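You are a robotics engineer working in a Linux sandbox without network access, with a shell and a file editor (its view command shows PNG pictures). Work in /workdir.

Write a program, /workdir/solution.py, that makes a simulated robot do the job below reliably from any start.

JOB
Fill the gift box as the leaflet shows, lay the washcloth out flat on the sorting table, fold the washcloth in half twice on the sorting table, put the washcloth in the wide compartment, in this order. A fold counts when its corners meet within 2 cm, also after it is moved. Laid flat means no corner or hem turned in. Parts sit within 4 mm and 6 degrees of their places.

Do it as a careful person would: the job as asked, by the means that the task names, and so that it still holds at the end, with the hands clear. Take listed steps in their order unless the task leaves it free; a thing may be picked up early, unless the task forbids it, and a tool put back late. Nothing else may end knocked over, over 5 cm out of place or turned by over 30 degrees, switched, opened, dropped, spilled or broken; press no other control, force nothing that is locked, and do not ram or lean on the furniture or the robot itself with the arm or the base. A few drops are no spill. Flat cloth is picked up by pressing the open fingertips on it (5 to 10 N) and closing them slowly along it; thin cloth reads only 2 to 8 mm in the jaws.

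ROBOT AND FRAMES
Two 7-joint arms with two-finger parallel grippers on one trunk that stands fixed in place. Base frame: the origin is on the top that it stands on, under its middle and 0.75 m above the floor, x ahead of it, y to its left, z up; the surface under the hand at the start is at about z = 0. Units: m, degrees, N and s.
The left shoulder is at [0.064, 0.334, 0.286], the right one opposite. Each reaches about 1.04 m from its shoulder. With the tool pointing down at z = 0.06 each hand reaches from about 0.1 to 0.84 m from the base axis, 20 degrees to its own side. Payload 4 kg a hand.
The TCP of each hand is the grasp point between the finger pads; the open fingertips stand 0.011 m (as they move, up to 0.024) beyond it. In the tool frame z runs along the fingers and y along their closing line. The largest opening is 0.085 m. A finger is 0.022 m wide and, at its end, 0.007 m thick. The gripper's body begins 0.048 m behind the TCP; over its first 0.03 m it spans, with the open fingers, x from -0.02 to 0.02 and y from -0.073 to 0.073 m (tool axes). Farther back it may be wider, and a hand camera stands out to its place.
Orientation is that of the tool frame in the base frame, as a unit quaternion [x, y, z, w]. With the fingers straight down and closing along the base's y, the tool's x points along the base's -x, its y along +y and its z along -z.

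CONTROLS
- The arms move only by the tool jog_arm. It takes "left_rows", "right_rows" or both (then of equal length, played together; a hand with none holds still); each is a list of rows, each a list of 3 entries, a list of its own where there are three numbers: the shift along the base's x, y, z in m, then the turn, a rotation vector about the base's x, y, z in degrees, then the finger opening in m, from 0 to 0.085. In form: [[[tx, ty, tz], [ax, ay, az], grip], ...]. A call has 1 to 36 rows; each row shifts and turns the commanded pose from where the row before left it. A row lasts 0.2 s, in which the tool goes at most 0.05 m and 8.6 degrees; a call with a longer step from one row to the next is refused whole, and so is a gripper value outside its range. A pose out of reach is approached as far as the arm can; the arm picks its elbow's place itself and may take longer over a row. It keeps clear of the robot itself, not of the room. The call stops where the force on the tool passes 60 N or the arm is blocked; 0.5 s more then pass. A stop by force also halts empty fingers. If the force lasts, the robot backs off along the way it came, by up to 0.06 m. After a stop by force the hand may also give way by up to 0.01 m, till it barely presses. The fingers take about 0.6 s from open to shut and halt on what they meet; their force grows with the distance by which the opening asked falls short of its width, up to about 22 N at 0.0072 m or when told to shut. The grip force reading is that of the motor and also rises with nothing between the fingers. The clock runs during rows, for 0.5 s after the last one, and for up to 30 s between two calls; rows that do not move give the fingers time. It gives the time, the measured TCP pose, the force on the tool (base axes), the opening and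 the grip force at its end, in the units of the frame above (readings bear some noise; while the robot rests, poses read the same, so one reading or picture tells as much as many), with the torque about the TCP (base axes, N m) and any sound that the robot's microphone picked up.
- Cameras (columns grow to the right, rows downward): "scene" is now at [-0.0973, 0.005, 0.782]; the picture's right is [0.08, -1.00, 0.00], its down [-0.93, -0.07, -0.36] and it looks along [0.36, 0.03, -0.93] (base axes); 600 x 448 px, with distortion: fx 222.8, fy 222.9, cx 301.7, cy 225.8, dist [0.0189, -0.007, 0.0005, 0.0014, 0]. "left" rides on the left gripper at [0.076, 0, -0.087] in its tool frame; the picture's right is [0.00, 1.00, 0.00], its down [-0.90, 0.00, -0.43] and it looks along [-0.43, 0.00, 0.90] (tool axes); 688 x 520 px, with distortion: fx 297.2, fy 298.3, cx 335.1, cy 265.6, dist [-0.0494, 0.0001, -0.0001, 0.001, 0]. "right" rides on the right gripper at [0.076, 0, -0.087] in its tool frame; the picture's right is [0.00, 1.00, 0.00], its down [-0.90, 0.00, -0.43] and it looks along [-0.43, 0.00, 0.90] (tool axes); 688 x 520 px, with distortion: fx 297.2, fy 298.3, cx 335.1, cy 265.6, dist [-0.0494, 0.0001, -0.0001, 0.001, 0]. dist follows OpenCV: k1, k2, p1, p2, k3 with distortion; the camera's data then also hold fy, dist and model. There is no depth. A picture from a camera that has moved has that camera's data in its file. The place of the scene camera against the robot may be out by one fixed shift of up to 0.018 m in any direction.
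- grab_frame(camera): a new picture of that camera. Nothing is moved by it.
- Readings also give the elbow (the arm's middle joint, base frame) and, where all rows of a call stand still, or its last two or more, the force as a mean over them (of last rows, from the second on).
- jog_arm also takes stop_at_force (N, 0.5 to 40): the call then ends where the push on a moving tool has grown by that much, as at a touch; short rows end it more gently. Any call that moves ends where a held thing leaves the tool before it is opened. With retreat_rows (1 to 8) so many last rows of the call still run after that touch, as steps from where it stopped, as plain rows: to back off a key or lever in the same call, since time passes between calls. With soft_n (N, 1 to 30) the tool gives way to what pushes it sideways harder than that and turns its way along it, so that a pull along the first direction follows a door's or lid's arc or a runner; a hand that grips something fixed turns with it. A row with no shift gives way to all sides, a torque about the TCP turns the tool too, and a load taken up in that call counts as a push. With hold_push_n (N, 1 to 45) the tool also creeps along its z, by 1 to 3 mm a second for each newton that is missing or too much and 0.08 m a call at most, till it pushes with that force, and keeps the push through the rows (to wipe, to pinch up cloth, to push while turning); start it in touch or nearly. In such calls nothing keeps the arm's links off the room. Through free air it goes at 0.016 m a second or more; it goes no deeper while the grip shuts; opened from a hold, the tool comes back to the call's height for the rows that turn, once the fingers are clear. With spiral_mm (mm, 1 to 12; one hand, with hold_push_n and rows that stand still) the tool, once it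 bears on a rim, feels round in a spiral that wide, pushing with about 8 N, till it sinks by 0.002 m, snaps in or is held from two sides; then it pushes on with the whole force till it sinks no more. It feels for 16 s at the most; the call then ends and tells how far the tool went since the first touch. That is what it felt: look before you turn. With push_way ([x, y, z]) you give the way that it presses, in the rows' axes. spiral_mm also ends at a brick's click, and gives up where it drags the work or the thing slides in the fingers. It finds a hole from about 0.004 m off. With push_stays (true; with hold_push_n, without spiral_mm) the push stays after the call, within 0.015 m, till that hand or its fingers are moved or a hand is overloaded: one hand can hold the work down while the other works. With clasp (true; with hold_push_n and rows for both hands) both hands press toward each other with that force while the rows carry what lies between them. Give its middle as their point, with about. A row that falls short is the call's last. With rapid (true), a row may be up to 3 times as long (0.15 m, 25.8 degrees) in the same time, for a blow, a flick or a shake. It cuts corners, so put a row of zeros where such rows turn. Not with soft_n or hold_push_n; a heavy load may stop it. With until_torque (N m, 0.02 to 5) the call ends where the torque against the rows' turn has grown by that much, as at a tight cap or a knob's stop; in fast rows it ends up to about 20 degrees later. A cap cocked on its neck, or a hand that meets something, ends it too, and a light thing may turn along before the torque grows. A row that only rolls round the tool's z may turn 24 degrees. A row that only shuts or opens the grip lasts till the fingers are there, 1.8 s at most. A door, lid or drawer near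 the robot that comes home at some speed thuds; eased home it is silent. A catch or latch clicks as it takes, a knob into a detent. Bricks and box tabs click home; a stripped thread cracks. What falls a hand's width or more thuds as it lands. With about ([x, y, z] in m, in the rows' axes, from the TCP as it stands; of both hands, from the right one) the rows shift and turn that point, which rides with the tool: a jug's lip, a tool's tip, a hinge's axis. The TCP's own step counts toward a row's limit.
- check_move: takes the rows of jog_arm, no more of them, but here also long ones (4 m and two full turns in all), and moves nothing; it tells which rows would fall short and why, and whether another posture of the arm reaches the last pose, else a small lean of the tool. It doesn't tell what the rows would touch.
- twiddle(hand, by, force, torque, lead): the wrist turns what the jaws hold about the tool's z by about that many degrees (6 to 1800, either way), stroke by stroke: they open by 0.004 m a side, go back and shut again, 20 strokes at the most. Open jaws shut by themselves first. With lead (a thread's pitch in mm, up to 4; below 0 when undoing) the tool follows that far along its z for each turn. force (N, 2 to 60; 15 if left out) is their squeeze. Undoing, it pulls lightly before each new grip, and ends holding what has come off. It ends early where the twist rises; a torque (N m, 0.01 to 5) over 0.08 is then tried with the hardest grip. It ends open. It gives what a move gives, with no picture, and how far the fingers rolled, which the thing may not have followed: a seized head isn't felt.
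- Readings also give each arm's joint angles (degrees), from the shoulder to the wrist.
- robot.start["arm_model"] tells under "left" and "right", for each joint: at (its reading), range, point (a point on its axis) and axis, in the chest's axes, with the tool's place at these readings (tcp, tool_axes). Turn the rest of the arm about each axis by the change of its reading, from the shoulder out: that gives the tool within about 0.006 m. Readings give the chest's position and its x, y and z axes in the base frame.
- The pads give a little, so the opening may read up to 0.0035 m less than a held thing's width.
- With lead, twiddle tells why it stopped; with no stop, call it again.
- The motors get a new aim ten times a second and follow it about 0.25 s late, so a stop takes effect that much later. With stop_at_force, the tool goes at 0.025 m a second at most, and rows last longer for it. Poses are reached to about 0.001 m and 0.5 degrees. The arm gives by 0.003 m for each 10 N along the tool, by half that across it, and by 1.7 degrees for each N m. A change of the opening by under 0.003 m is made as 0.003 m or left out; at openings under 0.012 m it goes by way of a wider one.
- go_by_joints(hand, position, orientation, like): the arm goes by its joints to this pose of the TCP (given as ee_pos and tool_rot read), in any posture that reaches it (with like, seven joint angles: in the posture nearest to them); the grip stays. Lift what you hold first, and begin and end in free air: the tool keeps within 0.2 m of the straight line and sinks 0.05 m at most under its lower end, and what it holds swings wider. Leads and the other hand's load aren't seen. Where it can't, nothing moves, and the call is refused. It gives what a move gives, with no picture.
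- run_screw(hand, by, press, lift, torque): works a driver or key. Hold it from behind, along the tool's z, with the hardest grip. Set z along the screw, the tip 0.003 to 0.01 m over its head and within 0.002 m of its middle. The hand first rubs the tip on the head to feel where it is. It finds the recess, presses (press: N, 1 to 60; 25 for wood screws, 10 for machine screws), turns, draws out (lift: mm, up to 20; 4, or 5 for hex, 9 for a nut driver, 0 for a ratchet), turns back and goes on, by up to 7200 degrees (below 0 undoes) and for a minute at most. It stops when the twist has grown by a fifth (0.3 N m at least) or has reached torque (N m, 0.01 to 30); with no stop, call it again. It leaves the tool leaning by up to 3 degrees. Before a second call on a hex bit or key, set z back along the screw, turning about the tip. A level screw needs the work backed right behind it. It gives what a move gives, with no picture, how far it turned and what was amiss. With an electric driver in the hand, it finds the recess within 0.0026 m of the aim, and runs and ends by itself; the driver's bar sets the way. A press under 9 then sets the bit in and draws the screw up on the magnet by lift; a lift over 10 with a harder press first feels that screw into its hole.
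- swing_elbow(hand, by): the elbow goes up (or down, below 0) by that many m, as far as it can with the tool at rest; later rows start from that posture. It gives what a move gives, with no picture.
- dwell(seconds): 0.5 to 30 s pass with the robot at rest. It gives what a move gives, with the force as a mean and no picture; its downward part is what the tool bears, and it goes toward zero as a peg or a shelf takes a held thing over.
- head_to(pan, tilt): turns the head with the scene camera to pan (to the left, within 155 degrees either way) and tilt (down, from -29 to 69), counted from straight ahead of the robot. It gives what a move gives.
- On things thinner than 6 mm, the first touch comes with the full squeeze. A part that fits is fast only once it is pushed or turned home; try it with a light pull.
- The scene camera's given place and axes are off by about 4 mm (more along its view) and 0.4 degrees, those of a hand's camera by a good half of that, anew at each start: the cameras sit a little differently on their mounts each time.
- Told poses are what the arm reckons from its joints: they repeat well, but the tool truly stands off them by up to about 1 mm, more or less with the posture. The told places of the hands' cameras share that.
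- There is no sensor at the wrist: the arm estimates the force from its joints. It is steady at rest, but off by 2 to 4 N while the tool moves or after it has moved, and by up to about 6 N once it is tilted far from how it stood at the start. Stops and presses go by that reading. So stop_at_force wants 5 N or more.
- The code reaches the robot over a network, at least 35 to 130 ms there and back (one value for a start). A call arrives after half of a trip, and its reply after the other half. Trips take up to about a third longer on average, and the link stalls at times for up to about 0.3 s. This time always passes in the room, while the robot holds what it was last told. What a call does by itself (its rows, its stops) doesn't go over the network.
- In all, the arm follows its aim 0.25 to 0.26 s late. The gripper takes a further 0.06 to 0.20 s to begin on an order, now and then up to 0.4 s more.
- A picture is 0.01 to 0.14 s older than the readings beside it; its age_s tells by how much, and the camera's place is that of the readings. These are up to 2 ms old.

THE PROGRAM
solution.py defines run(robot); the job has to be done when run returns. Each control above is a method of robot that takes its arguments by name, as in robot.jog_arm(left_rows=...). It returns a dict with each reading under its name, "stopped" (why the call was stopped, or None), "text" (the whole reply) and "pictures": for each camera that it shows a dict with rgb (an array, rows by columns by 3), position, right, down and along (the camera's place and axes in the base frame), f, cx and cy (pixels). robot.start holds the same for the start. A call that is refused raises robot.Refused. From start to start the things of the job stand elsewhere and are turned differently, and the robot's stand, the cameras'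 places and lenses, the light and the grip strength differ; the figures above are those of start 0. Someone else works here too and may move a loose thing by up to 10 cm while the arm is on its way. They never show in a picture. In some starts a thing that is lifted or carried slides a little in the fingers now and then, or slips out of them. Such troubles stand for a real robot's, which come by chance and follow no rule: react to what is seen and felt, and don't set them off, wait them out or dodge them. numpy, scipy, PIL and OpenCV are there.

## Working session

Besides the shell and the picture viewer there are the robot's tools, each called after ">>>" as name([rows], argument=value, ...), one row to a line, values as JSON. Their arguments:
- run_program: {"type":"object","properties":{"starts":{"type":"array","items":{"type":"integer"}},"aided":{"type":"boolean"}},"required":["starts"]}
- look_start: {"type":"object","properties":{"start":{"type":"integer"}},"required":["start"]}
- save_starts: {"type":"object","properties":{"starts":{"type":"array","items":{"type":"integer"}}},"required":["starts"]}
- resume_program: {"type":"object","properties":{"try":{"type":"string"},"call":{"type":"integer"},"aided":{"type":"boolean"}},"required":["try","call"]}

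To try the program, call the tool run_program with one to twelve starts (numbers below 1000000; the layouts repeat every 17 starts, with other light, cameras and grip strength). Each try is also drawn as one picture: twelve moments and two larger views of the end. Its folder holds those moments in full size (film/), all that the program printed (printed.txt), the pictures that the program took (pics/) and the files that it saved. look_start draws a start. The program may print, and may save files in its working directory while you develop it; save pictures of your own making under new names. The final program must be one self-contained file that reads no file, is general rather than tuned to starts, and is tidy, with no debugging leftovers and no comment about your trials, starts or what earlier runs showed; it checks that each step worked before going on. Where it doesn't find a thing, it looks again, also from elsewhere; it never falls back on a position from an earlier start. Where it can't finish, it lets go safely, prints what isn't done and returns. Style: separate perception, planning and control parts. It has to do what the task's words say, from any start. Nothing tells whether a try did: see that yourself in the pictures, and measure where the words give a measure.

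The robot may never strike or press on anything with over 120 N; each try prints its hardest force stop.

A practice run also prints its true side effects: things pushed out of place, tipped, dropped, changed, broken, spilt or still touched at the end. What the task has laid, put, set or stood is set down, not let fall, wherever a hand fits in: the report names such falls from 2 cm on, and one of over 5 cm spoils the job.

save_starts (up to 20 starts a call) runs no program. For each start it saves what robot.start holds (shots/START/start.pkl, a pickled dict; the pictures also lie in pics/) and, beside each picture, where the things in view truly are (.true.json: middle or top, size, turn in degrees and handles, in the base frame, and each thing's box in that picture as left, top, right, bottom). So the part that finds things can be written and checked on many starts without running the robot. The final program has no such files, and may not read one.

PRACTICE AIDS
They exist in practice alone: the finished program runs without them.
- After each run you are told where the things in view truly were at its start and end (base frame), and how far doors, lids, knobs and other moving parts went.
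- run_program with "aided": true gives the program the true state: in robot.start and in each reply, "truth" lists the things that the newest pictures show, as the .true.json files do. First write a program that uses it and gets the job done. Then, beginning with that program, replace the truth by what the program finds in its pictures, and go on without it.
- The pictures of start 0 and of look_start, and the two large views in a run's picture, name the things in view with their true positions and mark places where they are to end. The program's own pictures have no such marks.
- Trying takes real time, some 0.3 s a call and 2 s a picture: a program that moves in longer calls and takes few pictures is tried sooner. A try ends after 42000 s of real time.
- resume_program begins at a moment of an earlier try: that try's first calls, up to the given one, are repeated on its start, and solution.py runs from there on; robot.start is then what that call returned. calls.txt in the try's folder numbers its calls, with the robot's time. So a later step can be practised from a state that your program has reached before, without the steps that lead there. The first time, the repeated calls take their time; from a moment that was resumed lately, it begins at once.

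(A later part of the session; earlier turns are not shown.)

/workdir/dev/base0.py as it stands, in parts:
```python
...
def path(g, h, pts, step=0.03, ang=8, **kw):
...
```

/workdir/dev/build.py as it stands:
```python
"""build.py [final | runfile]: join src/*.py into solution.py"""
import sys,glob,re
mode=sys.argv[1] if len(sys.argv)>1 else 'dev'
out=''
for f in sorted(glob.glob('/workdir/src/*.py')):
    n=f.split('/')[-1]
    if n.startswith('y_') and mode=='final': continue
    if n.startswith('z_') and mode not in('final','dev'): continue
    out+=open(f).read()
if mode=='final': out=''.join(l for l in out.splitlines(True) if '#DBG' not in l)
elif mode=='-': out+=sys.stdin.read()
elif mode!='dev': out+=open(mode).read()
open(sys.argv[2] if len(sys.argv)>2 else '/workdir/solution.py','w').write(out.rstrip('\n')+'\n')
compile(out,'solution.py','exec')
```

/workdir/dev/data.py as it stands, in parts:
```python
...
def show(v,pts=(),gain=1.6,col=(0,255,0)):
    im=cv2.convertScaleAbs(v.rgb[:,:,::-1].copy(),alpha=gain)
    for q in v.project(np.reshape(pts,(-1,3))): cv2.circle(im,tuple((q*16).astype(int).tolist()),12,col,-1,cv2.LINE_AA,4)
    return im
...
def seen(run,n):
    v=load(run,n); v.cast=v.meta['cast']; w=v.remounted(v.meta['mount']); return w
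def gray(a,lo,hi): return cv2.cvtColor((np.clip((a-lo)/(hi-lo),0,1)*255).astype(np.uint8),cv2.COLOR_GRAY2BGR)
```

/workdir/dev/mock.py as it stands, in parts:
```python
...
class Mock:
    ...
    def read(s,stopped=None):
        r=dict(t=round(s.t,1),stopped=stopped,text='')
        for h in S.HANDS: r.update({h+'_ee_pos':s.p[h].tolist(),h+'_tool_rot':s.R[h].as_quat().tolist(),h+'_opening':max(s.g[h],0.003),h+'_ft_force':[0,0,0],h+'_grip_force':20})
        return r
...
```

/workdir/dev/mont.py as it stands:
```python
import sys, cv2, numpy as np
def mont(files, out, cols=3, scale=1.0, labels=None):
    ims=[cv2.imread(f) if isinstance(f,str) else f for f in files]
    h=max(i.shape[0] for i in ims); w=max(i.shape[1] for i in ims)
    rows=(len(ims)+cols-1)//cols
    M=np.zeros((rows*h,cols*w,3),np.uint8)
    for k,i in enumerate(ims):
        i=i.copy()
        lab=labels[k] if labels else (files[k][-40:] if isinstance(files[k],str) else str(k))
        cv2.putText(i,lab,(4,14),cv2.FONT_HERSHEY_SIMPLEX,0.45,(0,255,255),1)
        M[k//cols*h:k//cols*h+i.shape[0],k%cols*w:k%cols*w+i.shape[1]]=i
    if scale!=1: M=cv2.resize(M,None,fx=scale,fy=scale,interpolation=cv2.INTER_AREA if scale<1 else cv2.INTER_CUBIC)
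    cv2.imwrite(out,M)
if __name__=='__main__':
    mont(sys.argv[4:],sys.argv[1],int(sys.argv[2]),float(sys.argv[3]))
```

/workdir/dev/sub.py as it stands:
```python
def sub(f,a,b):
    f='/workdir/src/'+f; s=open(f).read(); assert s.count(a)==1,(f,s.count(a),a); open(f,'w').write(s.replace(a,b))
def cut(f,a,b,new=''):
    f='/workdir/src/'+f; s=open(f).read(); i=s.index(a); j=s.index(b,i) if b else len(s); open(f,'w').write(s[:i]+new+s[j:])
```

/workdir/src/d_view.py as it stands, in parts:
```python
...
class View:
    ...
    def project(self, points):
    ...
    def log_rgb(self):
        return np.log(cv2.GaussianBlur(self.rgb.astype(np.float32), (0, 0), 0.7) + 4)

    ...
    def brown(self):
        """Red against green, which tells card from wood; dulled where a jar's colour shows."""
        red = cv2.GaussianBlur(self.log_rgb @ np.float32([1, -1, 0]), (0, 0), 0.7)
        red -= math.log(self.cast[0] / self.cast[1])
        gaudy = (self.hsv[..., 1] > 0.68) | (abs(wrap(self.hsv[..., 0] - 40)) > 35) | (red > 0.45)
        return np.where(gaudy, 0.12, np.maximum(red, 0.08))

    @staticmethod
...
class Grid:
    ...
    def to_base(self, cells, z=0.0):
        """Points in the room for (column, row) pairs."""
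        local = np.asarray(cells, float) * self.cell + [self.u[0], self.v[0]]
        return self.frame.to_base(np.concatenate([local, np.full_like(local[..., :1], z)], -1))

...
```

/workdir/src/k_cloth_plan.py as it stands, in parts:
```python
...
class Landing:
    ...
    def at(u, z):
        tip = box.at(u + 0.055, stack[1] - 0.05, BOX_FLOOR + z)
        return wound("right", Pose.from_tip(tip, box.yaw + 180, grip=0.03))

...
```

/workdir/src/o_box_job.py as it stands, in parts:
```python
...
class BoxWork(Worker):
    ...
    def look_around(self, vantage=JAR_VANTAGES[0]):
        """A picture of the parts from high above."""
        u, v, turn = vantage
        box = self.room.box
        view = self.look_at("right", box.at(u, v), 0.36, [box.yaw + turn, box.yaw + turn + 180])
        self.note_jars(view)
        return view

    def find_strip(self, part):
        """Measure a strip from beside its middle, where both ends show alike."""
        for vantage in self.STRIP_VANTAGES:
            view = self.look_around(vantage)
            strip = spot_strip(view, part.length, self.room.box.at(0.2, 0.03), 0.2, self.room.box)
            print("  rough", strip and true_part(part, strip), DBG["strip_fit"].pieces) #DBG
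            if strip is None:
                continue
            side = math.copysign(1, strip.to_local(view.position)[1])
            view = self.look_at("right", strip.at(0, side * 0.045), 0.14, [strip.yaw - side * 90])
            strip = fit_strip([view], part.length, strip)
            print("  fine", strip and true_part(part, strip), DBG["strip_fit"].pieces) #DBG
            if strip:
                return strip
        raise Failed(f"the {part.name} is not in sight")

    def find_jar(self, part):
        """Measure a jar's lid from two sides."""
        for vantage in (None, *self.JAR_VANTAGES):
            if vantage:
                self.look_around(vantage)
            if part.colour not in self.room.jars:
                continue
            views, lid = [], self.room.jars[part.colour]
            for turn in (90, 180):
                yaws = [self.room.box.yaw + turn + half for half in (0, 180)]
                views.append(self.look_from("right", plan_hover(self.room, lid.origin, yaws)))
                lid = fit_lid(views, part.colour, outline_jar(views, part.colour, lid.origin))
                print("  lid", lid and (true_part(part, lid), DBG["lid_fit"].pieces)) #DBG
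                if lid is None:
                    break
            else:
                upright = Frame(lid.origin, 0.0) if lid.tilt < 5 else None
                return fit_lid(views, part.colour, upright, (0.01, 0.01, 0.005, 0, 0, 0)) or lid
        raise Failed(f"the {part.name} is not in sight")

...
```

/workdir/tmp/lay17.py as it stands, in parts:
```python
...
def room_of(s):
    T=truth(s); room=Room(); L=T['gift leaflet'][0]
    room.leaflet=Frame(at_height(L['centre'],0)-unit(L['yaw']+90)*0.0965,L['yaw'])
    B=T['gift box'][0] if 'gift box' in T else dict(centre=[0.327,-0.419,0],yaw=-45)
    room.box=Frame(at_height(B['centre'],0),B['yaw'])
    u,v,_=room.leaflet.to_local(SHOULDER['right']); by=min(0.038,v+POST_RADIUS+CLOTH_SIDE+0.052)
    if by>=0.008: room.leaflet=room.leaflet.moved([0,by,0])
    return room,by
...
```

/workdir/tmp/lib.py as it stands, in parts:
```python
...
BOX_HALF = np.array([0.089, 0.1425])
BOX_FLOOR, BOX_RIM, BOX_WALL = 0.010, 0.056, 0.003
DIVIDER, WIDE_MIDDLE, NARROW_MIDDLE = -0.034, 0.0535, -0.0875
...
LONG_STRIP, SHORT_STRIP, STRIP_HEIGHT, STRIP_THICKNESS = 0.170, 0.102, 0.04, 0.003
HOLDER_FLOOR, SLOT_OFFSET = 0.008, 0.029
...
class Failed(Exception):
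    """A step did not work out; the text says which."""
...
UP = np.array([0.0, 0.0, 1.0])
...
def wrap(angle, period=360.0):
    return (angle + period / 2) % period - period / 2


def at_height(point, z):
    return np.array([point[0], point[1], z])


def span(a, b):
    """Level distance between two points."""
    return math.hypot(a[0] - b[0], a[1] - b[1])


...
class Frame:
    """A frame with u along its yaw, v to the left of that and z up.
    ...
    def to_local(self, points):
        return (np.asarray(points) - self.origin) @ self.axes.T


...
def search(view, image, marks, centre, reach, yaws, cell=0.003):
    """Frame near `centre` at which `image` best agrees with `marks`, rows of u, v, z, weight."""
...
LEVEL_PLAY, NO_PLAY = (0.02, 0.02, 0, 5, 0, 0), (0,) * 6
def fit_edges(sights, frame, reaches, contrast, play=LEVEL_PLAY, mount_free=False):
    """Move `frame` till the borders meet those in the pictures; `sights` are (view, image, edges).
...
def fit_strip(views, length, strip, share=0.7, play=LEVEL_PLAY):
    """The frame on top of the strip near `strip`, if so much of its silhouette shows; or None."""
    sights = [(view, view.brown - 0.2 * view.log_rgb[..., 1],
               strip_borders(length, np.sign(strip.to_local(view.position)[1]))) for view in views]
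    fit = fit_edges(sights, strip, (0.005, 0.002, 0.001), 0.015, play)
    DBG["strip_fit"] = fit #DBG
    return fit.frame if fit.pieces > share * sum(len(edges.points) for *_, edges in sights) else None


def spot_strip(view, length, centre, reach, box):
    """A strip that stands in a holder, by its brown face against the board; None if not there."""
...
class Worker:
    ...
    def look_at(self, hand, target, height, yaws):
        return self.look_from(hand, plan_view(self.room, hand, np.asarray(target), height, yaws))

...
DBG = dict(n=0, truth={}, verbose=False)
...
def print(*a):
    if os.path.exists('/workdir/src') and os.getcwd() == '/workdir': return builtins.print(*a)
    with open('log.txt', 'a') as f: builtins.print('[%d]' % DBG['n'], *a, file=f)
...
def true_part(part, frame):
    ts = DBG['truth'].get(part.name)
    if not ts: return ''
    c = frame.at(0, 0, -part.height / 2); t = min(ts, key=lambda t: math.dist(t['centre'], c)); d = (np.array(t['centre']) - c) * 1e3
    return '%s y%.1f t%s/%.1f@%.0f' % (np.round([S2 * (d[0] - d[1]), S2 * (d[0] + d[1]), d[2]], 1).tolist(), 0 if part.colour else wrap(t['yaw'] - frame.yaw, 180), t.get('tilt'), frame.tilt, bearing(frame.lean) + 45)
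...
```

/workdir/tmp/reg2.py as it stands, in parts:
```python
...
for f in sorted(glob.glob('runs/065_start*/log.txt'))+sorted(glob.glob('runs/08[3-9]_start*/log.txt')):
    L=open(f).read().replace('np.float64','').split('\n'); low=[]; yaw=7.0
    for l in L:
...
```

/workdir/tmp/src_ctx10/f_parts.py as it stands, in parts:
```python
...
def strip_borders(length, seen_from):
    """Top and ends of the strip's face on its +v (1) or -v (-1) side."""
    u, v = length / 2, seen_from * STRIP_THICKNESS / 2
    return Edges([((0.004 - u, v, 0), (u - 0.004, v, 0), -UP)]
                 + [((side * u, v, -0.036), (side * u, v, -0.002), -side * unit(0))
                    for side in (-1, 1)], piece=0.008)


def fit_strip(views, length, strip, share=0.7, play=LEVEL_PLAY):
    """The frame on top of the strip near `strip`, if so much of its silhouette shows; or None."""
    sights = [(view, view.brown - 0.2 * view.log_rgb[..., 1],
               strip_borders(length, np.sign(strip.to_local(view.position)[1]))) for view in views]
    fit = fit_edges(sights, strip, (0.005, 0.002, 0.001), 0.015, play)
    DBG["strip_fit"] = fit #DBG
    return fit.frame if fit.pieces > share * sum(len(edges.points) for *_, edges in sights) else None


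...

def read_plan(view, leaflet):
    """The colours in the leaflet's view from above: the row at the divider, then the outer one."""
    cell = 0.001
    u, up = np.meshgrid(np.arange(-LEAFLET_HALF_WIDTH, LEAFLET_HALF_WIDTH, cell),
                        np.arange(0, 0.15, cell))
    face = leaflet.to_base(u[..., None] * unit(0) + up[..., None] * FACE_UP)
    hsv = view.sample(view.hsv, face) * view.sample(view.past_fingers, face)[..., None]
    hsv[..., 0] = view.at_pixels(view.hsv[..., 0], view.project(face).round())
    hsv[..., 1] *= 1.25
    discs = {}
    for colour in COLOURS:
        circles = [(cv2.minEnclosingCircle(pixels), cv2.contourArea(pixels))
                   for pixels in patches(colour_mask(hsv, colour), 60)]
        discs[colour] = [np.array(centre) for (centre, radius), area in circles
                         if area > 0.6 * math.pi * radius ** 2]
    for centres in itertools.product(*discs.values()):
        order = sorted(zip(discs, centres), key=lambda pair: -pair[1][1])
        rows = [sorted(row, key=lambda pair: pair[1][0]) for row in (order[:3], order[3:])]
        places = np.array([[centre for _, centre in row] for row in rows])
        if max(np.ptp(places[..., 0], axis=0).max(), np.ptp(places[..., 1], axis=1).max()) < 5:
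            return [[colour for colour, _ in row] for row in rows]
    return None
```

```bash
cd /workdir; ls runs/045_start103 | head -50 | tr '\n' ' '; cat dev/data.py; cat dev/run_box.py; cat dev/run_cloth.py
```

```text
calls.txt film film.png h013.pkl h014.pkl h015.pkl h019.pkl h020.pkl h021.pkl h025.pkl h036.pkl h037.pkl h038.pkl h046.pkl h047.pkl h048.pkl h053.pkl h054.pkl h055.pkl h065.pkl h066.pkl h067.pkl h072.pkl h073.pkl h074.pkl h079.pkl h080.pkl h081.pkl log.txt pics printed.txt solution.py v001.pkl v001.png v002.pkl v002.png v003.pkl v003.png v004.pkl v004.png v005.pkl v005.png v006.pkl v006.png v007.pkl v007.png v008.pkl v008.png v009.pkl v009.png import sys,subprocess,pickle,glob,os
sys.path.insert(0,'/workdir/dev'); os.chdir('/workdir')
subprocess.run('echo "" | python3 dev/build.py - tmp/lib.py',shell=True)
exec(open('/workdir/tmp/lib.py').read())
def load(run,n):
    p=pickle.load(open(f'/workdir/runs/{run}/v{n:03d}.pkl','rb')); p['rgb']=cv2.imread(f'/workdir/runs/{run}/v{n:03d}.png')[:,:,::-1].copy()
    v=View(p); T={}
    for t in p['truth'] or []: T.setdefault(t['name'],[]).append(t)
    v.T=T; v.meta=p; return v
RUNS=['039_start%d'%s for s in (0,3,27,48,67,77)]
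def show(v,pts=(),gain=1.6,col=(0,255,0)):
    im=cv2.convertScaleAbs(v.rgb[:,:,::-1].copy(),alpha=gain)
    for q in v.project(np.reshape(pts,(-1,3))): cv2.circle(im,tuple((q*16).astype(int).tolist()),12,col,-1,cv2.LINE_AA,4)
    return im
from mont import mont
def calibrated(r):
    V={n:load(r,n) for n in range(1,12)}
    g=fit_box([V[n] for n in (1,2,3,4)],spot_box(V[1],(0.38,-0.5)).frame,mount_free=True)
    l=fit_box([V[11]],g.frame,NO_PLAY,True)
    V={n:load(r,n) for n in range(1,12)}
    V={n:v.remounted(g.mount if n<9 else l.mount) for n,v in V.items()}
    cr,cl=white_of(V[2],g.frame),white_of(V[11],g.frame)
    for n,v in V.items(): v.cast=cr if n<9 else cl
    return V,g.frame
np.set_printoptions(precision=1,suppress=True,linewidth=200)
def seen(run,n):
    v=load(run,n); v.cast=v.meta['cast']; w=v.remounted(v.meta['mount']); return w
def gray(a,lo,hi): return cv2.cvtColor((np.clip((a-lo)/(hi-lo),0,1)*255).astype(np.uint8),cv2.COLOR_GRAY2BGR)
def run(robot):
    arms, room = Arms(robot), Room()
    survey, box = Survey(arms, room), BoxWork(arms, room)
    try:
        survey.rise()
        survey.find_leaflet()
        survey.park("left")
        survey.find_box()
        box.look_around()
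        survey.adjust_left_camera()
        rows = survey.read_leaflet(); print(rows)
        survey.park("left")
        for part in plan_parts(rows):
            print(part.name, "t", arms.reading["t"])
            for _ in range(3):
                try:
                    box.pack(part); break
                except Failed as trouble:
                    print(f"RETRY {part.name}: {trouble}")
                    box.back_off()
                    arms.look("right"); print("   truth", [(t["centre"], t["yaw"], t["tilt"], t["foot_top_z"]) for t in DBG["truth"].get(part.name)])
                    if "sight" in str(trouble): print("SKIP"); break
    except Failed as e:
        print('FAILED', e)
    print('end', arms.reading['t'])


def run(robot):
    arms, room = Arms(robot), Room()
    survey, w = Survey(arms, room), ClothWork(arms, room)
    try:
        survey.rise()
        survey.find_leaflet()
        survey.park("left")
        survey.find_box()
        survey.park("right")
        survey.adjust_left_camera()
        w.pack()
    except Failed as e:
        print('FAILED', e)
    except Exception:
        import traceback; print('CRASH', traceback.format_exc())
    print('end', arms.reading['t'])
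```

```bash
cd /workdir; for d in runs/045*; do n=$(cat $d/log.txt | grep -c "RETRY"); echo "== $d $n $(tail -1 $d/log.txt)"; grep -B2 -A1 "RETRY" $d/log.txt | sed -E 's/np.float64//g; s/ +/ /g; s/the commanded pose is now the measured one//' | cut -c1-300 | head -12;  done; grep -h "placed" runs/045*/log.txt | sed -E 's/ +/ /g' | awk '{printf "%s %s %s %s %s | ", $3,$4,$5,$6,$7} END {print ""}' | cut -c1-3500
```

```text
== runs/045_start103 3 [82] end 330.8
[25] lifted [0.4, 0.5, 0.1] y-0.4 t0/0.2@89 op 0.0028
[25] jog right t 118.2 [0.707, -0.053, 0.141] goal [0.558, -0.179, 0.142] yaw 86/44 F [ 1.3 0.9 -0.7] op 0.0 stopped in row 7 (right hand): the held thing left the tool; 
[25] RETRY short strip: stopped in row 7 (right hand): the held thing left the tool; 
[26] truth [([0.245, -0.462, 0.03], -136.0, 0, [0.01, 0.05]), ([0.486, -0.512, 0.026], -76.0, 0, [0.006, 0.046])]
--
[30] rough [-15.5, 8.2, -2.0] y0.6 t0/0.0@45 11
[31] fine None 12
[31] RETRY short strip: the short strip is not in sight
[32] truth [([0.245, -0.462, 0.03], -136.0, 0, [0.01, 0.05]), ([0.486, -0.512, 0.026], -76.0, 0, [0.006, 0.046])]
--
[58] lid ('[-1.6, -0.6, 0.9] y0.0 t0/3.5@-102', 55)
[58] grasp purple jar Grasp(along=0.0, depth=0.013712971401004647, lean=-12, width=0.037) yaws 14 14 room 0.0120 0.0090
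== runs/045_start104 0 [69] end 289.3
== runs/045_start105 0 [70] end 306.7
== runs/045_start106 2 [80] end 366.5
[37] grasp yellow jar Grasp(along=0.0, depth=0.01446909588943928, lean=-8, width=0.037) yaws 270 270 room 0.0120 0.0081
[38] gripped 0.0 [1.2 0.1 0.5]
[38] RETRY yellow jar: it is not in the fingers
[39] truth [([0.381, -0.641, 0.04], -56.0, 0, [0.006, 0.073])]
--
[57] gripped 0.0377 [1.1 0.3 0.3]
[57] jog right t 272.7 [0.616, -0.255, 0.169] goal [0.616, -0.255, 0.169] yaw 270/270 F [ 0.2 -0.2 -0.8] op 0.0 stopped in row 4 (right hand): the held thing left the tool; 
[57] RETRY purple jar: stopped in row 4 (right hand): the held thing left the tool; 
[58] truth [([0.261, -0.616, 0.04], -39.0, 0, [0.006, 0.073])]
== runs/045_start107 0 [69] end 317.2
== runs/045_start108 0 [0] end 1.5
== runs/045_start109 0 [72] end 299.2
== runs/045_start110 1 [75] end 339.4
[12] gripped 0.0026 [0.3 1.4 1.3]
[12] jog right t 61.1 [0.74, 0.059, 0.134] goal [0.741, 0.061, 0.134] yaw 135/135 F [-0.4 1.3 -1. ] op 0.0 stopped in row 4 (right hand): the held thing left the tool; 
[12] RETRY long strip: stopped in row 4 (right hand): the held thing left the tool; 
[13] truth [([0.566, -0.481, 0.028], -45.0, 0, [0.008, 0.048])]
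== runs/045_start111 0 [69] end 292.3
== runs/045_start112 1 [74] end 337.4
[50] grasp purple jar Grasp(along=0.0, depth=0.013712971401004647, lean=-12, width=0.037) yaws 15 15 room 0.0120 0.0090
[51] gripped 0.0 [-0.4 0.2 0.4]
[51] RETRY purple jar: it is not in the fingers
[52] truth [([0.403, -0.577, 0.04], -106.0, 0, [0.006, 0.073])]
[-1.1, 1.3, -0.0] y0.5 t0/0.0@45 | [-0.3, -0.8, -0.0] y-0.4 t0/0.0@45 | [-0.3, -0.2, 0.5] y0.0 t0/0.0@45 | [-0.9, -0.8, 0.5] y0.0 t0/0.0@45 | [-1.2, -0.1, 0.5] y0.0 t0/0.0@45 | [-0.4, -0.5, 0.5] y0.0 t0/0.0@45 | [2.3, 0.3, -0.5] y0.0 t0/0.0@45 | [1.9, -0.4, -0.5] y0.0 t0/0.0@45 | [-0.4, 0.6, -0.0] y0.3 t0/0.0@45 | [1.1, -0.7, -0.0] y0.4 t0/0.0@45 | [0.1, -0.6, -0.0] y0.4 t0/0.0@45 | [0.6, 0.9, 0.5] y0.0 t0/0.0@45 | [2.0, 0.1, 0.5] y0.0 t0/0.0@45 | [2.6, -1.0, 0.5] y0.0 t0/0.0@45 | [0.8, -0.1, 0.5] y0.0 t0/0.0@45 | [-0.0, -0.0, -0.5] y0.0 t0/0.0@45 | [1.4, -0.0, -0.5] y0.0 t0/0.0@45 | [0.1, 0.3, -0.0] y-0.0 t0/0.0@45 | [-0.3, 0.2, -0.0] y-0.0 t0/0.0@45 | [0.4, 0.8, -0.0] y-0.0 t0/0.0@45 | [-0.8, 0.4, 0.5] y0.0 t0/0.0@45 | [0.3, -2.0, 0.5] y0.0 t0/0.0@45 | [1.0, -2.0, 0.5] y0.0 t0/0.0@45 | [0.6, -0.1, 0.5] y0.0 t0/0.0@45 | [-0.3, 0.1, -0.5] y0.0 t0/0.0@45 | [1.8, -0.3, -0.5] y0.0 t0/0.0@45 | [-0.3, 0.4, -0.0] y0.1 t0/0.0@45 | [-0.4, 0.8, -0.0] y0.1 t0/0.0@45 | [-0.7, 0.2, -0.0] y0.1 t0/0.0@45 | [0.2, 0.8, 0.5] y0.0 t0/0.0@45 | [-0.4, -0.5, 0.5] y0.0 t0/0.0@45 | [-0.5, -0.0, 0.5] y0.0 t0/0.0@45 | [-0.4, -1.0, 0.5] y0.0 t0/0.0@45 | [0.6, -0.3, -0.5] y0.0 t0/0.0@45 | [0.9, -0.1, -0.5] y0.0 t0/0.0@45 | [0.7, 0.2, -0.0] y0.1 t0/0.0@45 | [-1.0, -1.2, -0.0] y0.3 t0/0.0@45 | [-0.2, -0.6, -0.0] y0.4 t0/0.0@45 | [0.4, 0.2, 0.5] y0.0 t0/0.0@45 | [0.5, 0.1, 0.5] y0.0 t0/0.0@45 | [0.7, -0.8, 0.5] y0.0 t0/0.0@45 | [0.7, 1.0, 0.5] y0.0 t0/0.0@45 | [-1.1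, 0.3, -0.5] y0.0 t0/0.0@45 | [2.0, -0.1, -0.5] y0.0 t0/0.0@45 | [0.2, 0.9, -0.0] y0.1 t0/0.0@45 | [0.1, -0.8, -0.0] y0.3 t0/0.0@45 | [0.0, -0.9, -0.0] y0.3 t0/0.0@45 | [-0.7, 0.1, 0.5] y0.0 t0/0.0@45 | [-1.5, -0.3, 0.5] y0.0 t0/0.0@45 | [0.7, -0.6, 0.5] y0.0 t0/0.0@45 | [-0.2, 0.5, 0.5] y0.0 t0/0.0@45 | [-0.2, 0.8, -0.5] y0.0 t0/0.0@45 | [2.9, 0.4, -0.5] y0.0 t0/0.0@45 | [-0.3, -0.0, -0.0] y0.1 t0/0.0@45 | [-1.0, -0.3, -0.0] y0.1 t0/0.0@45 | [-0.2, 0.8, -0.0] y0.1 t0/0.0@45 | [-0.7, -0.8, 0.5] y0.0 t0/0.0@45 | [-0.4, -0.6, 0.5] y0.0 t0/0.0@45 | [-0.3, -1.5, 0.5] y0.0 t0/0.0@45 | [-0.2, -0.1, 0.5] y0.0 t0/0.0@45 | [-1.1, -0.3, -0.5] y0.0 t0/0.0@45 | [1.6, -0.8, -0.5] y0.0 t0/0.0@45 | [1.8, 0.5, -0.0] y-0.3 t0/0.0@45 | [0.7, 0.4, -0.0] y0.3 t0/0.0@45 | [0.9, 0.3, -0.0] y0.5 t0/0.0@45 | [-0.0, 0.5, 0.5] y0.0 t0/0.0@45 | [3.2, 1.3, 0.5] y0.0 t0/0.0@45 | [1.7, 0.4, 0.5] y0.0 t0/0.0@45 | [0.9, -0.2, 0.5] y0.0 t0/0.0@45 | [1.5, 0.9, -0.5] y0.0 t0/0.0@45 | [2.1, -0.0, -0.5] y0.0 t0/0.0@45 | [-0.4, 0.4, -0.0] y-0.1 t0/0.0@45 | [-1.0, 0.6, -0.0] y0.0 t0/0.0@45 | [-1.0, 0.8, -0.0] y0.1 t0/0.0@45 | [-0.0, 0.9, 0.5] y0.0 t0/0.0@45 | [-0.5, -0.8, 0.5] y0.0 t0/0.0@45 | [0.5, -0.5, 0.5] y0.0 t0/0.0@45 | [-0.1, 0.4, 0.5] y0.0 t0/0.0@45 | [-0.5, -0.2, -0.5] y0.0 t0/0.0@45 | [-1.8, 0.6, -0.5] y0.0 t0/0.0@45 | 
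```

```bash
cd /workdir; python3 dev/mont.py tmp/m.jpg 3 0.66 runs/045_start103/v0{26,27,28,29,30,31}.png
```

```text
(no output)
```

View /workdir/tmp/m.jpg

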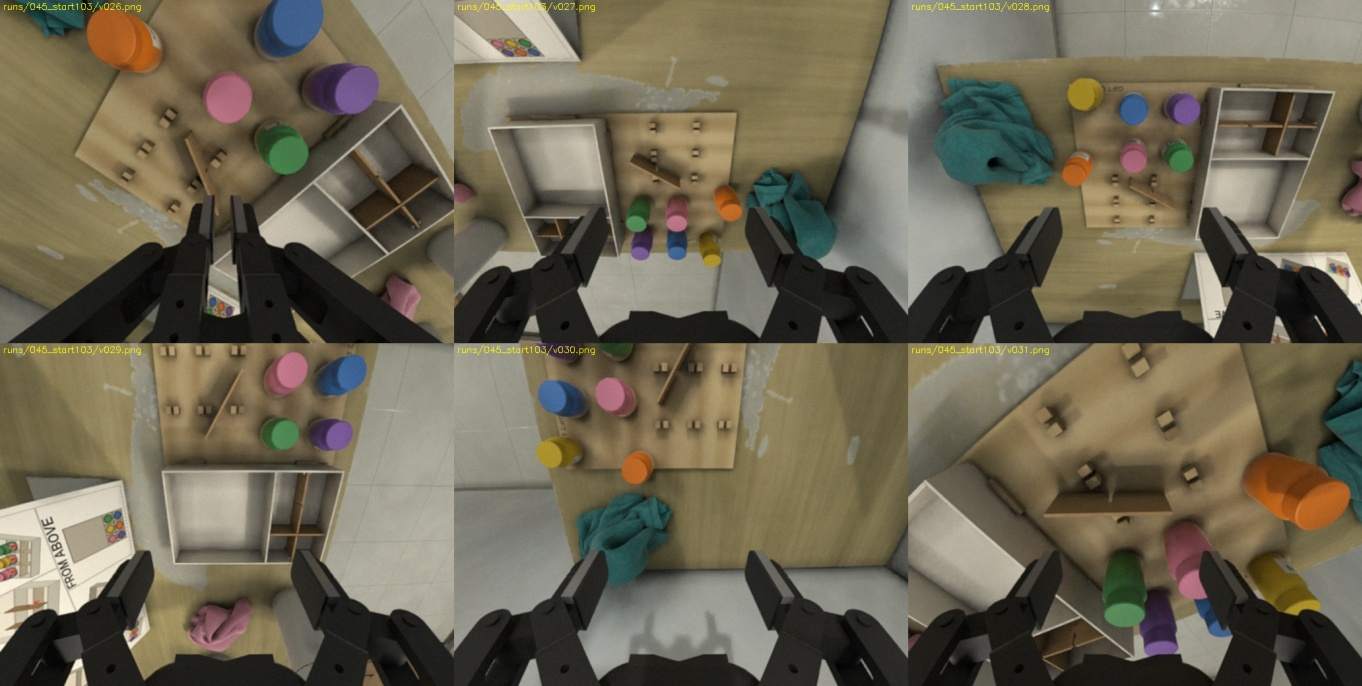

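```bash
cd /workdir; cat > tmp/s1.py <<'EOF'
exec(open('/workdir/dev/data.py').read())
ims=[]
for run,n in (('045_start103',27),('045_start103',28),('045_start103',31),('044_start102',19),('045_start106',9),('045_start110',9)):
    v=seen(run,n); L=cv2.GaussianBlur(v.log_rgb,(0,0),0.7)-np.log(v.cast)
    idx=(L[...,0]-L[...,1])-0.4*(L[...,1]-L[...,2])
    crop=lambda a:a[40:400,120:570]
    ims.append(np.hstack([crop(show(v,gain=1.4)),crop(gray(v.brown,0.05,0.45)),crop(gray(idx,-0.15,0.2))]))
cv2.imwrite('tmp/m.jpg',cv2.resize(np.vstack(ims),None,fx=0.8,fy=0.8))
EOF
python3 tmp/s1.py
```

```text
(no output)
```

View /workdir/tmp/m.jpg

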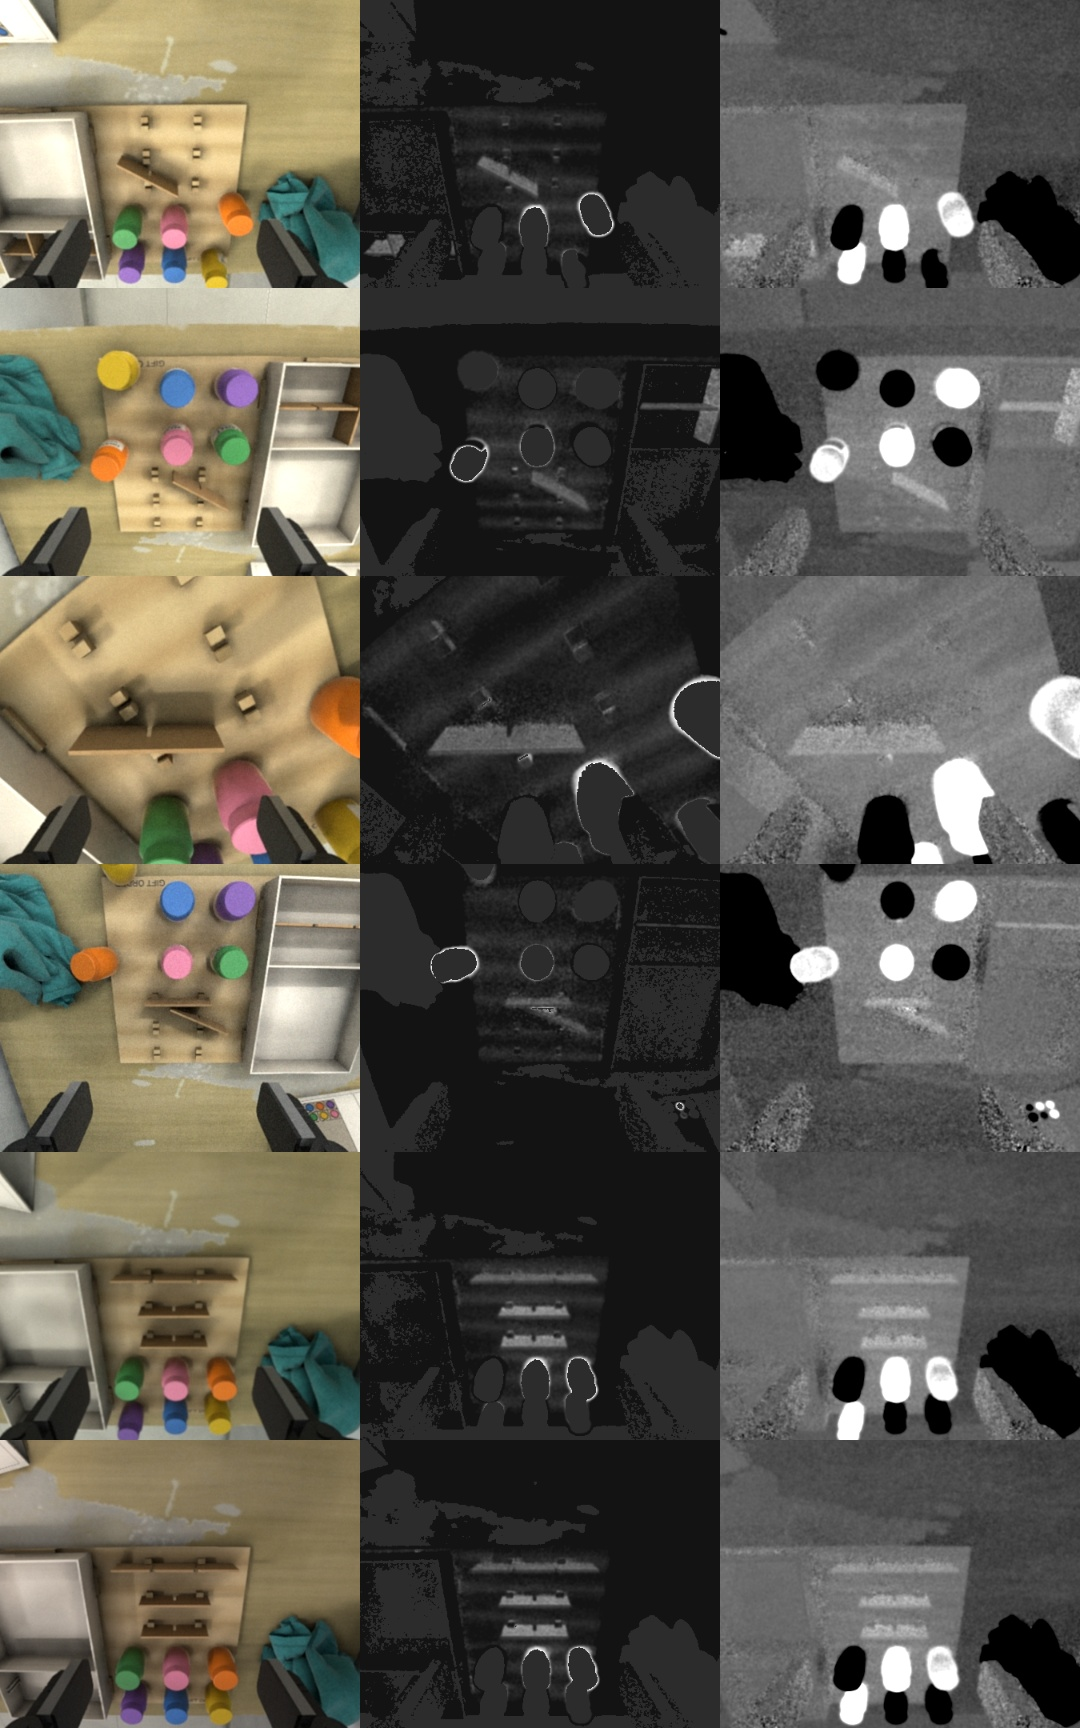

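```bash
cd /workdir; cat > tmp/ed.py <<'EOF'
import sys; sys.path.insert(0, '/workdir/dev')
from sub import *
sub('d_view.py', '''        return np.where(gaudy, 0.12, np.maximum(red, 0.08))
''', '''        gaudy = cv2.morphologyEx(gaudy.astype(np.uint8), cv2.MORPH_OPEN, np.ones((5, 5)))
        return np.where(cv2.dilate(gaudy, np.ones((5, 5))), 0.12, np.clip(red, 0.08, 0.32))
''')
EOF
cp src/d_view.py tmp/d_view_old.py
cat > tmp/s2.py <<'EOF'
exec(open('/workdir/dev/data.py').read())
import re
bad=0; errs=[]; n_all=0; fine=[]
for run in sorted(glob.glob('runs/04[345]_*')):
    run=run[5:]
    if not os.path.exists(f'runs/{run}/log.txt'): continue
    L=None; box=None
    for line in open(f'runs/{run}/log.txt'):
        if re.search(r'\] (long|short) strip t',line): L=LONG_STRIP if 'long' in line else SHORT_STRIP; name='long strip' if L==LONG_STRIP else 'short strip'
        m=re.match(r'\[(\d+)\]\s+(rough|fine) ',line)
        if not m: continue
        v=seen(run,int(m[1]))
        if 'gift box' in v.T: B=v.T['gift box'][0]; box=Frame(at_height(B['centre'],0),B['yaw'])
        ts=[t for t in v.T.get(name,[]) if not (abs(box.to_local(t['centre'])[:2])<BOX_HALF).all() and t['tilt']<3]
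        if not ts: continue
        def err(f):
            t=min(ts,key=lambda t:span(t['centre'],f.origin)); T=Frame(np.array(t['centre'])+UP*0.02,t['yaw']); return np.r_[T.to_local(f.origin)*1e3,wrap(f.yaw-T.yaw,180)]
        if m[2]=='rough':
            f=spot_strip(v,L,box.at(0.2,0.03),0.2,box); n_all+=1
            if f is None or np.abs(err(f)).max()>4: print(run,m[1],name,f and err(f),DBG['strip_fit'].pieces,err(DBG['strip_fit'].frame))
        else:
            t=min(ts,key=lambda t:span(t['centre'],v.position)); f0=Frame(at_height(t['centre'],0.048)+[0.001,0.001,0],t['yaw']+1)
            out=[]
            for play in (LEVEL_PLAY,(0.02,0.02,0.004,5,0,0)):
                f=fit_strip([v],L,f0,0.7,play); out.append(err(f) if f else np.full(4,np.nan))
            fine.append(np.r_[out[0],out[1]])
            if not np.abs(np.r_[out[0],out[1]]).max()<2: print('  fine',run,m[1],out,DBG['strip_fit'].pieces)
fine=np.array(fine); np.set_printoptions(precision=2); print(n_all,len(fine),np.nanmean(fine,0),np.nanstd(fine,0),np.nanmax(abs(fine),0))
EOF
python3 tmp/s2.py; python3 tmp/ed.py; echo ----; python3 tmp/s2.py
```

```text
044_start102 19 short strip None 10 [ 82.7 -78.6   0.   -2.3]
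044_start102 20 short strip None 8 [102.3 -41.6   0.   14.1]
044_start102 21 short strip None 4 [ 98.9 -69.3   0.  -71.7]
044_start102 22 short strip None 7 [131.2 -34.1   0.   22.8]
  fine 044_start102 23 [array([-0.5, -0.8,  2. , -0.2]), array([-1.2,  0.3, -0.4, -0.2])] 18
044_start102 28 short strip None 5 [103.7 -41.    0.   12. ]
044_start102 29 short strip [ 73.3 -70.    0.   36.2] 11 [ 73.3 -70.    0.   36.2]
  fine 044_start102 30 [array([nan, nan, nan, nan]), array([nan, nan, nan, nan])] 10
044_start102 31 short strip None 3 [ 96.7 -67.5   0.  -78.8]
044_start102 32 short strip [116.5 -39.6   0.   11.6] 12 [116.5 -39.6   0.   11.6]
044_start102 35 short strip [ 80.8 -78.5   0.   -2. ] 11 [ 80.8 -78.5   0.   -2. ]
  fine 044_start102 36 [array([nan, nan, nan, nan]), array([nan, nan, nan, nan])] 7
044_start102 37 short strip None 3 [   8.2 -209.4    0.    -2.9]
044_start102 38 short strip None 6 [ 96.  -73.6   0.  -75.6]
044_start102 39 short strip None 10 [153.2 -27.8   0.   13.3]
045_start103 9 long strip [  15.7 -100.6    0.    -1.1] 16 [  15.7 -100.6    0.    -1.1]
  fine 045_start103 18 [array([ 0.6, -0.4,  0. , -0.5]), array([ 0.8, -0.6, -3.3, -0.5])] 20
045_start103 27 short strip None 7 [134.7   1.5   2.  -39.9]
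045_start103 28 short strip None 6 [126.2  14.3   2.   81.9]
045_start103 29 short strip None 7 [ 53.3 -41.9   2.   30.4]
045_start103 30 short strip None 10 [13.2  0.9  2.  -0.6]
  fine 045_start103 31 [array([-0.2,  0.8,  2. , -0.4]), array([ 0.3, -0.3, -0.2, -0.4])] 20
045_start104 9 long strip None 14 [ 15.3 -50.6   0.   -0.4]
  fine 045_start104 17 [array([ 0.2, -0.2,  0. , -0.3]), array([ 0.3, -0.4, -2.3, -0.3])] 20
045_start105 9 long strip [ 14.4 -98.9   0.    0.1] 17 [ 14.4 -98.9   0.    0.1]
045_start106 9 long strip None 14 [ 17.6 -99.1   0.   -0.5]
  fine 045_start106 17 [array([ 0.8,  0.5,  0. , -0.1]), array([ 1.1,  0.3, -2.8, -0.1])] 20
045_start106 22 short strip None 9 [ 117.5 -159.4    0.   -74.1]
045_start107 9 long strip None 14 [  14.  -100.1    0.    -0.1]
045_start109 9 long strip [  17.4 -100.2    0.    -0.1] 15 [  17.4 -100.2    0.    -0.1]
045_start110 9 long strip None 14 [ 18.4 -98.5   0.   -0.2]
045_start110 14 long strip [ 22.6 -98.5   0.   -0.2] 15 [ 22.6 -98.5   0.   -0.2]
  fine 045_start110 29 [array([ 0.8,  0.9,  0. , -0.1]), array([ 2.6,  0.9,  3.3, -2.7])] 15
045_start111 9 long strip None 13 [ 14.  -99.5   0.    0. ]
045_start112 9 long strip None 11 [  35.  -103.7    0.    -4.6]
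67 51 [ 0.01  0.03  0.08 -0.11  0.02 -0.1   0.01 -0.16] [0.77 0.58 0.4  0.23 0.89 0.54 1.11 0.43] [1.84 1.35 2.   0.73 2.6  1.42 3.34 2.65]
----
044_start102 19 short strip [ 20.8   6.    0.  -11.6] 15 [ 20.8   6.    0.  -11.6]
044_start102 20 short strip [ 12.4   6.9   0.  -14.5] 12 [ 12.4   6.9   0.  -14.5]
044_start102 21 short strip None 4 [ 78.8 -83.1   0.   67.9]
  fine 044_start102 23 [array([-0.4, -0.8,  2. , -0.2]), array([-1.2,  0.3, -0.5, -0.2])] 18
  fine 044_start102 30 [array([nan, nan, nan, nan]), array([nan, nan, nan, nan])] 10
044_start102 31 short strip None 4 [ 87.6 -76.4   0.   65.1]
  fine 044_start102 36 [array([nan, nan, nan, nan]), array([nan, nan, nan, nan])] 7
044_start102 38 short strip None 3 [ 83.6 -68.6   0.   71.8]
045_start103 9 long strip [  19.  -100.6    0.    -0.9] 17 [  19.  -100.6    0.    -0.9]
  fine 045_start103 18 [array([ 0.6, -0.4,  0. , -0.5]), array([ 0.8, -0.6, -3.3, -0.5])] 20
045_start103 28 short strip [ 5.3 -1.   2.   0.1] 20 [ 5.3 -1.   2.   0.1]
045_start103 29 short strip None 4 [ 92.   -8.9   2.  -58.9]
045_start103 30 short strip None 10 [13.2  0.9  2.  -0.6]
  fine 045_start103 31 [array([-0.2,  0.8,  2. , -0.4]), array([ 0.3, -0.3, -0.2, -0.4])] 20
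045_start104 9 long strip None 14 [ 15.3 -50.6   0.   -0.4]
  fine 045_start104 17 [array([ 0.2, -0.2,  0. , -0.3]), array([ 0.3, -0.4, -2.3, -0.3])] 20
045_start105 9 long strip [ 14.4 -98.9   0.    0.1] 17 [ 14.4 -98.9   0.    0.1]
045_start106 9 long strip None 14 [ 17.6 -99.1   0.   -0.5]
  fine 045_start106 17 [array([ 0.8,  0.5,  0. , -0.1]), array([ 1.1,  0.3, -2.8, -0.1])] 20
045_start107 9 long strip None 14 [  14.  -100.1    0.    -0.1]
045_start109 9 long strip [  17.4 -100.2    0.    -0.1] 15 [  17.4 -100.2    0.    -0.1]
045_start110 9 long strip None 14 [ 18.4 -98.5   0.   -0.2]
045_start110 14 long strip [ 22.6 -98.5   0.   -0.2] 15 [ 22.6 -98.5   0.   -0.2]
  fine 045_start110 29 [array([ 0.8,  0.9,  0. , -0.1]), array([ 2.6,  0.9,  3.3, -2.7])] 15
045_start111 9 long strip None 13 [ 14.  -99.5   0.    0. ]
045_start112 9 long strip None 8 [  34.9 -108.2    0.    -9.6]
67 51 [ 0.01  0.03  0.08 -0.11  0.02 -0.1   0.01 -0.16] [0.77 0.58 0.4  0.23 0.89 0.54 1.11 0.43] [1.86 1.35 2.   0.73 2.6  1.42 3.34 2.65]
```

```bash
cd /workdir; cat > tmp/ed.py <<'EOF'
import sys; sys.path.insert(0, '/workdir/dev')
from sub import *
cut('f_parts.py', 'def fit_strip', 'def read_plan', '''def fit_strip(view, length, strip):
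    """The strip near `strip`, with the share of its silhouette that shows as the agreement."""
    edges = strip_borders(length, np.sign(strip.to_local(view.position)[1]))
    fit = fit_edges([(view, view.brown - 0.2 * view.log_rgb[..., 1], edges)], strip,
                    (0.005, 0.002, 0.001), 0.015)
    return replace(fit, agreement=fit.pieces / len(edges.points))


def spot_strip(view, length, centre, reach, box, least):
    """The frame on top of a strip that stands outside the narrow compartment, or None.

    Brown faces are tried in turn; `least` is the share of its silhouette that has to show.
    """
    u, heights = length / 2, (0.022, 0.032, 0.042)
    marks = np.array([(x, 0, z, 1) for x in np.linspace(0.004 - u, u - 0.004, 12) for z in heights]
                     + [(x, 0, 0.058, -1.5) for x in np.linspace(-u, u, 12)]
                     + [(side * (u + 0.006), 0, z, -3) for side in (-1, 1) for z in heights])
    brown, fits = view.brown * view.past_fingers, []

    def leave_out(frame, *sides):
        corners = view.project(frame.to_base(list(itertools.product(*sides))))
        cv2.fillConvexPoly(brown, cv2.convexHull(corners.astype(np.int32)), 0.12)

    leave_out(box, (-BOX_HALF[0], BOX_HALF[0]), (-BOX_HALF[1], DIVIDER), (0, BOX_RIM))
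    while len(fits) < 5 and not any(fit.agreement > 0.85 for fit in fits):
        frame = search(view, brown, marks, centre, reach, range(-90, 90, 3), 0.002)
        frame.origin[2] = HOLDER_FLOOR + STRIP_HEIGHT
        fits.append(fit_strip(view, length, frame))
        leave_out(frame, (-u, u), (-0.003, 0.003), (-STRIP_HEIGHT, 0))
    best = max(fits, key=lambda fit: fit.agreement)
    DBG["strip_fit"] = best #DBG
    return best.frame if best.agreement > least else None


''')
cut('o_box_job.py', '    def find_strip', '    def find_jar', '''    def find_strip(self, part):
        """Measure a strip from beside its middle, where both ends show alike."""
        for vantage in self.STRIP_VANTAGES:
            view, box = self.look_around(vantage), self.room.box
            strip = spot_strip(view, part.length, box.at(0.16, 0.03), 0.2, box, 0.45)
            print("  rough", strip and true_part(part, strip), DBG["strip_fit"].pieces) #DBG
            if strip is None:
                continue
            nearer = math.copysign(1, strip.to_local(view.position)[1])
            for side in (nearer, -nearer):
                view = self.look_at("right", strip.at(0, side * 0.045), 0.14, [strip.yaw - side * 90])
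                close = spot_strip(view, part.length, strip.origin, 0.024, box, 0.7)
                print("  fine", close and true_part(part, close), DBG["strip_fit"].pieces) #DBG
                if close:
                    return close
        raise Failed(f"the {part.name} is not in sight")

''')
s=open('/workdir/tmp/s2.py').read()
s=s.replace("box.at(0.2,0.03),0.2,box)","box.at(0.16,0.03),0.2,box,0.45)")
s=s.replace("f=fit_strip([v],L,f0,0.7,play)","f=spot_strip(v,L,f0.origin+([0.01,0.01,0] if play is LEVEL_PLAY else [-0.012,0.005,0]),0.024,box,0.7)")
open('/workdir/tmp/s2.py','w').write(s)
EOF
python3 tmp/ed.py; time python3 tmp/s2.py
```

```text
  fine 043_start0 18 [array([ 1.3,  0.1,  0. , -0.2]), array([nan, nan, nan, nan])] 3
  fine 044_start102 16 [array([-0.6,  0.1,  0. , -0. ]), array([nan, nan, nan, nan])] 3
044_start102 19 short strip [ 20.7   6.    0.  -11.5] 15 [ 20.7   6.    0.  -11.5]
044_start102 20 short strip [ 12.4   6.9   0.  -14.5] 12 [ 12.4   6.9   0.  -14.5]
044_start102 21 short strip None 8 [ -47.5 -176.9    2.    29.4]
  fine 044_start102 23 [array([-0.4, -0.8,  2. , -0.2]), array([-0.4, -0.8,  2. , -0.2])] 16
  fine 044_start102 30 [array([nan, nan, nan, nan]), array([nan, nan, nan, nan])] 7
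044_start102 31 short strip None 7 [-143.7 -104.7    0.     1.3]
  fine 044_start102 36 [array([nan, nan, nan, nan]), array([nan, nan, nan, nan])] 2
044_start102 38 short strip None 8 [-158.5 -113.1    0.     0.4]
  fine 045_start103 10 [array([ 0.5, -0.8,  0. , -0.5]), array([nan, nan, nan, nan])] 14
045_start103 28 short strip None 8 [-24.4   0.2   2.    8.2]
045_start103 29 short strip None 4 [ 92.   -8.9   2.  -58.8]
045_start103 30 short strip [12.8  0.9  2.  -0.6] 10 [12.8  0.9  2.  -0.6]
  fine 045_start103 31 [array([-0.2,  0.8,  2. , -0.4]), array([-0.1,  0.8,  2. , -0.4])] 16
  fine 045_start110 29 [array([ 0.8,  0.9,  0. , -0.1]), array([nan, nan, nan, nan])] 11
67 51 [ 0.01  0.02  0.08 -0.11 -0.03  0.02  0.09 -0.1 ] [0.79 0.57 0.4  0.23 0.79 0.57 0.41 0.24] [1.85 1.35 2.   0.72 1.85 1.35 2.   0.74]
real	0m26.159s
user	0m20.820s
sys	0m0.980s
```

```bash
cd /workdir; cat > tmp/ed.py <<'EOF'
import sys; sys.path.insert(0, '/workdir/dev')
from sub import *
sub('f_parts.py', 'brown, fits = view.brown * view.past_fingers, []', 'brown, fits = (view.brown - 0.12) * view.past_fingers, []')
sub('f_parts.py', 'astype(np.int32)), 0.12)', 'astype(np.int32)), 0.0)')
EOF
python3 tmp/ed.py; time python3 tmp/s2.py; python3 - <<'EOF'
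exec(open('/workdir/dev/data.py').read())
ims=[]
for run,n in (('043_start0',18),('045_start103',10),('045_start110',29),('045_start103',28)):
    v=seen(run,n); ims.append(np.hstack([show(v,gain=1.4),gray(v.brown,0.05,0.35)]))
cv2.imwrite('tmp/m.jpg',cv2.resize(np.vstack(ims),None,fx=0.6,fy=0.6))
EOF
```

```text
044_start102 20 short strip [-26.1  -0.5   2.   -0.5] 14 [-26.1  -0.5   2.   -0.5]
044_start102 21 short strip [ -3.6 -20.5   0.  -45.1] 12 [ -3.6 -20.5   0.  -45.1]
  fine 044_start102 23 [array([-0.4, -0.8,  2. , -0.2]), array([-0.4, -0.8,  2. , -0.2])] 16
  fine 044_start102 30 [array([nan, nan, nan, nan]), array([nan, nan, nan, nan])] 6
044_start102 31 short strip None 7 [-268.8   36.8    0.   -86.5]
  fine 044_start102 36 [array([nan, nan, nan, nan]), array([nan, nan, nan, nan])] 7
044_start102 38 short strip [-274.2   60.8    0.    87.8] 11 [-274.2   60.8    0.    87.8]
045_start103 28 short strip [ 5.3 -1.   2.   0.1] 20 [ 5.3 -1.   2.   0.1]
045_start103 30 short strip [123.4   3.4   2.   48.8] 11 [123.4   3.4   2.   48.8]
  fine 045_start103 31 [array([-0.2,  0.8,  2. , -0.4]), array([-0.1,  0.8,  2. , -0.4])] 16
  fine 045_start110 29 [array([ 0.8,  0.9,  0. , -0.1]), array([nan, nan, nan, nan])] 11
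67 51 [ 0.02  0.03  0.08 -0.11 -0.    0.01  0.08 -0.12] [0.79 0.58 0.4  0.23 0.77 0.57 0.4  0.24] [1.85 1.35 2.   0.72 1.85 1.35 2.   0.74]
real	0m20.818s
user	0m19.060s
sys	0m0.843s
```

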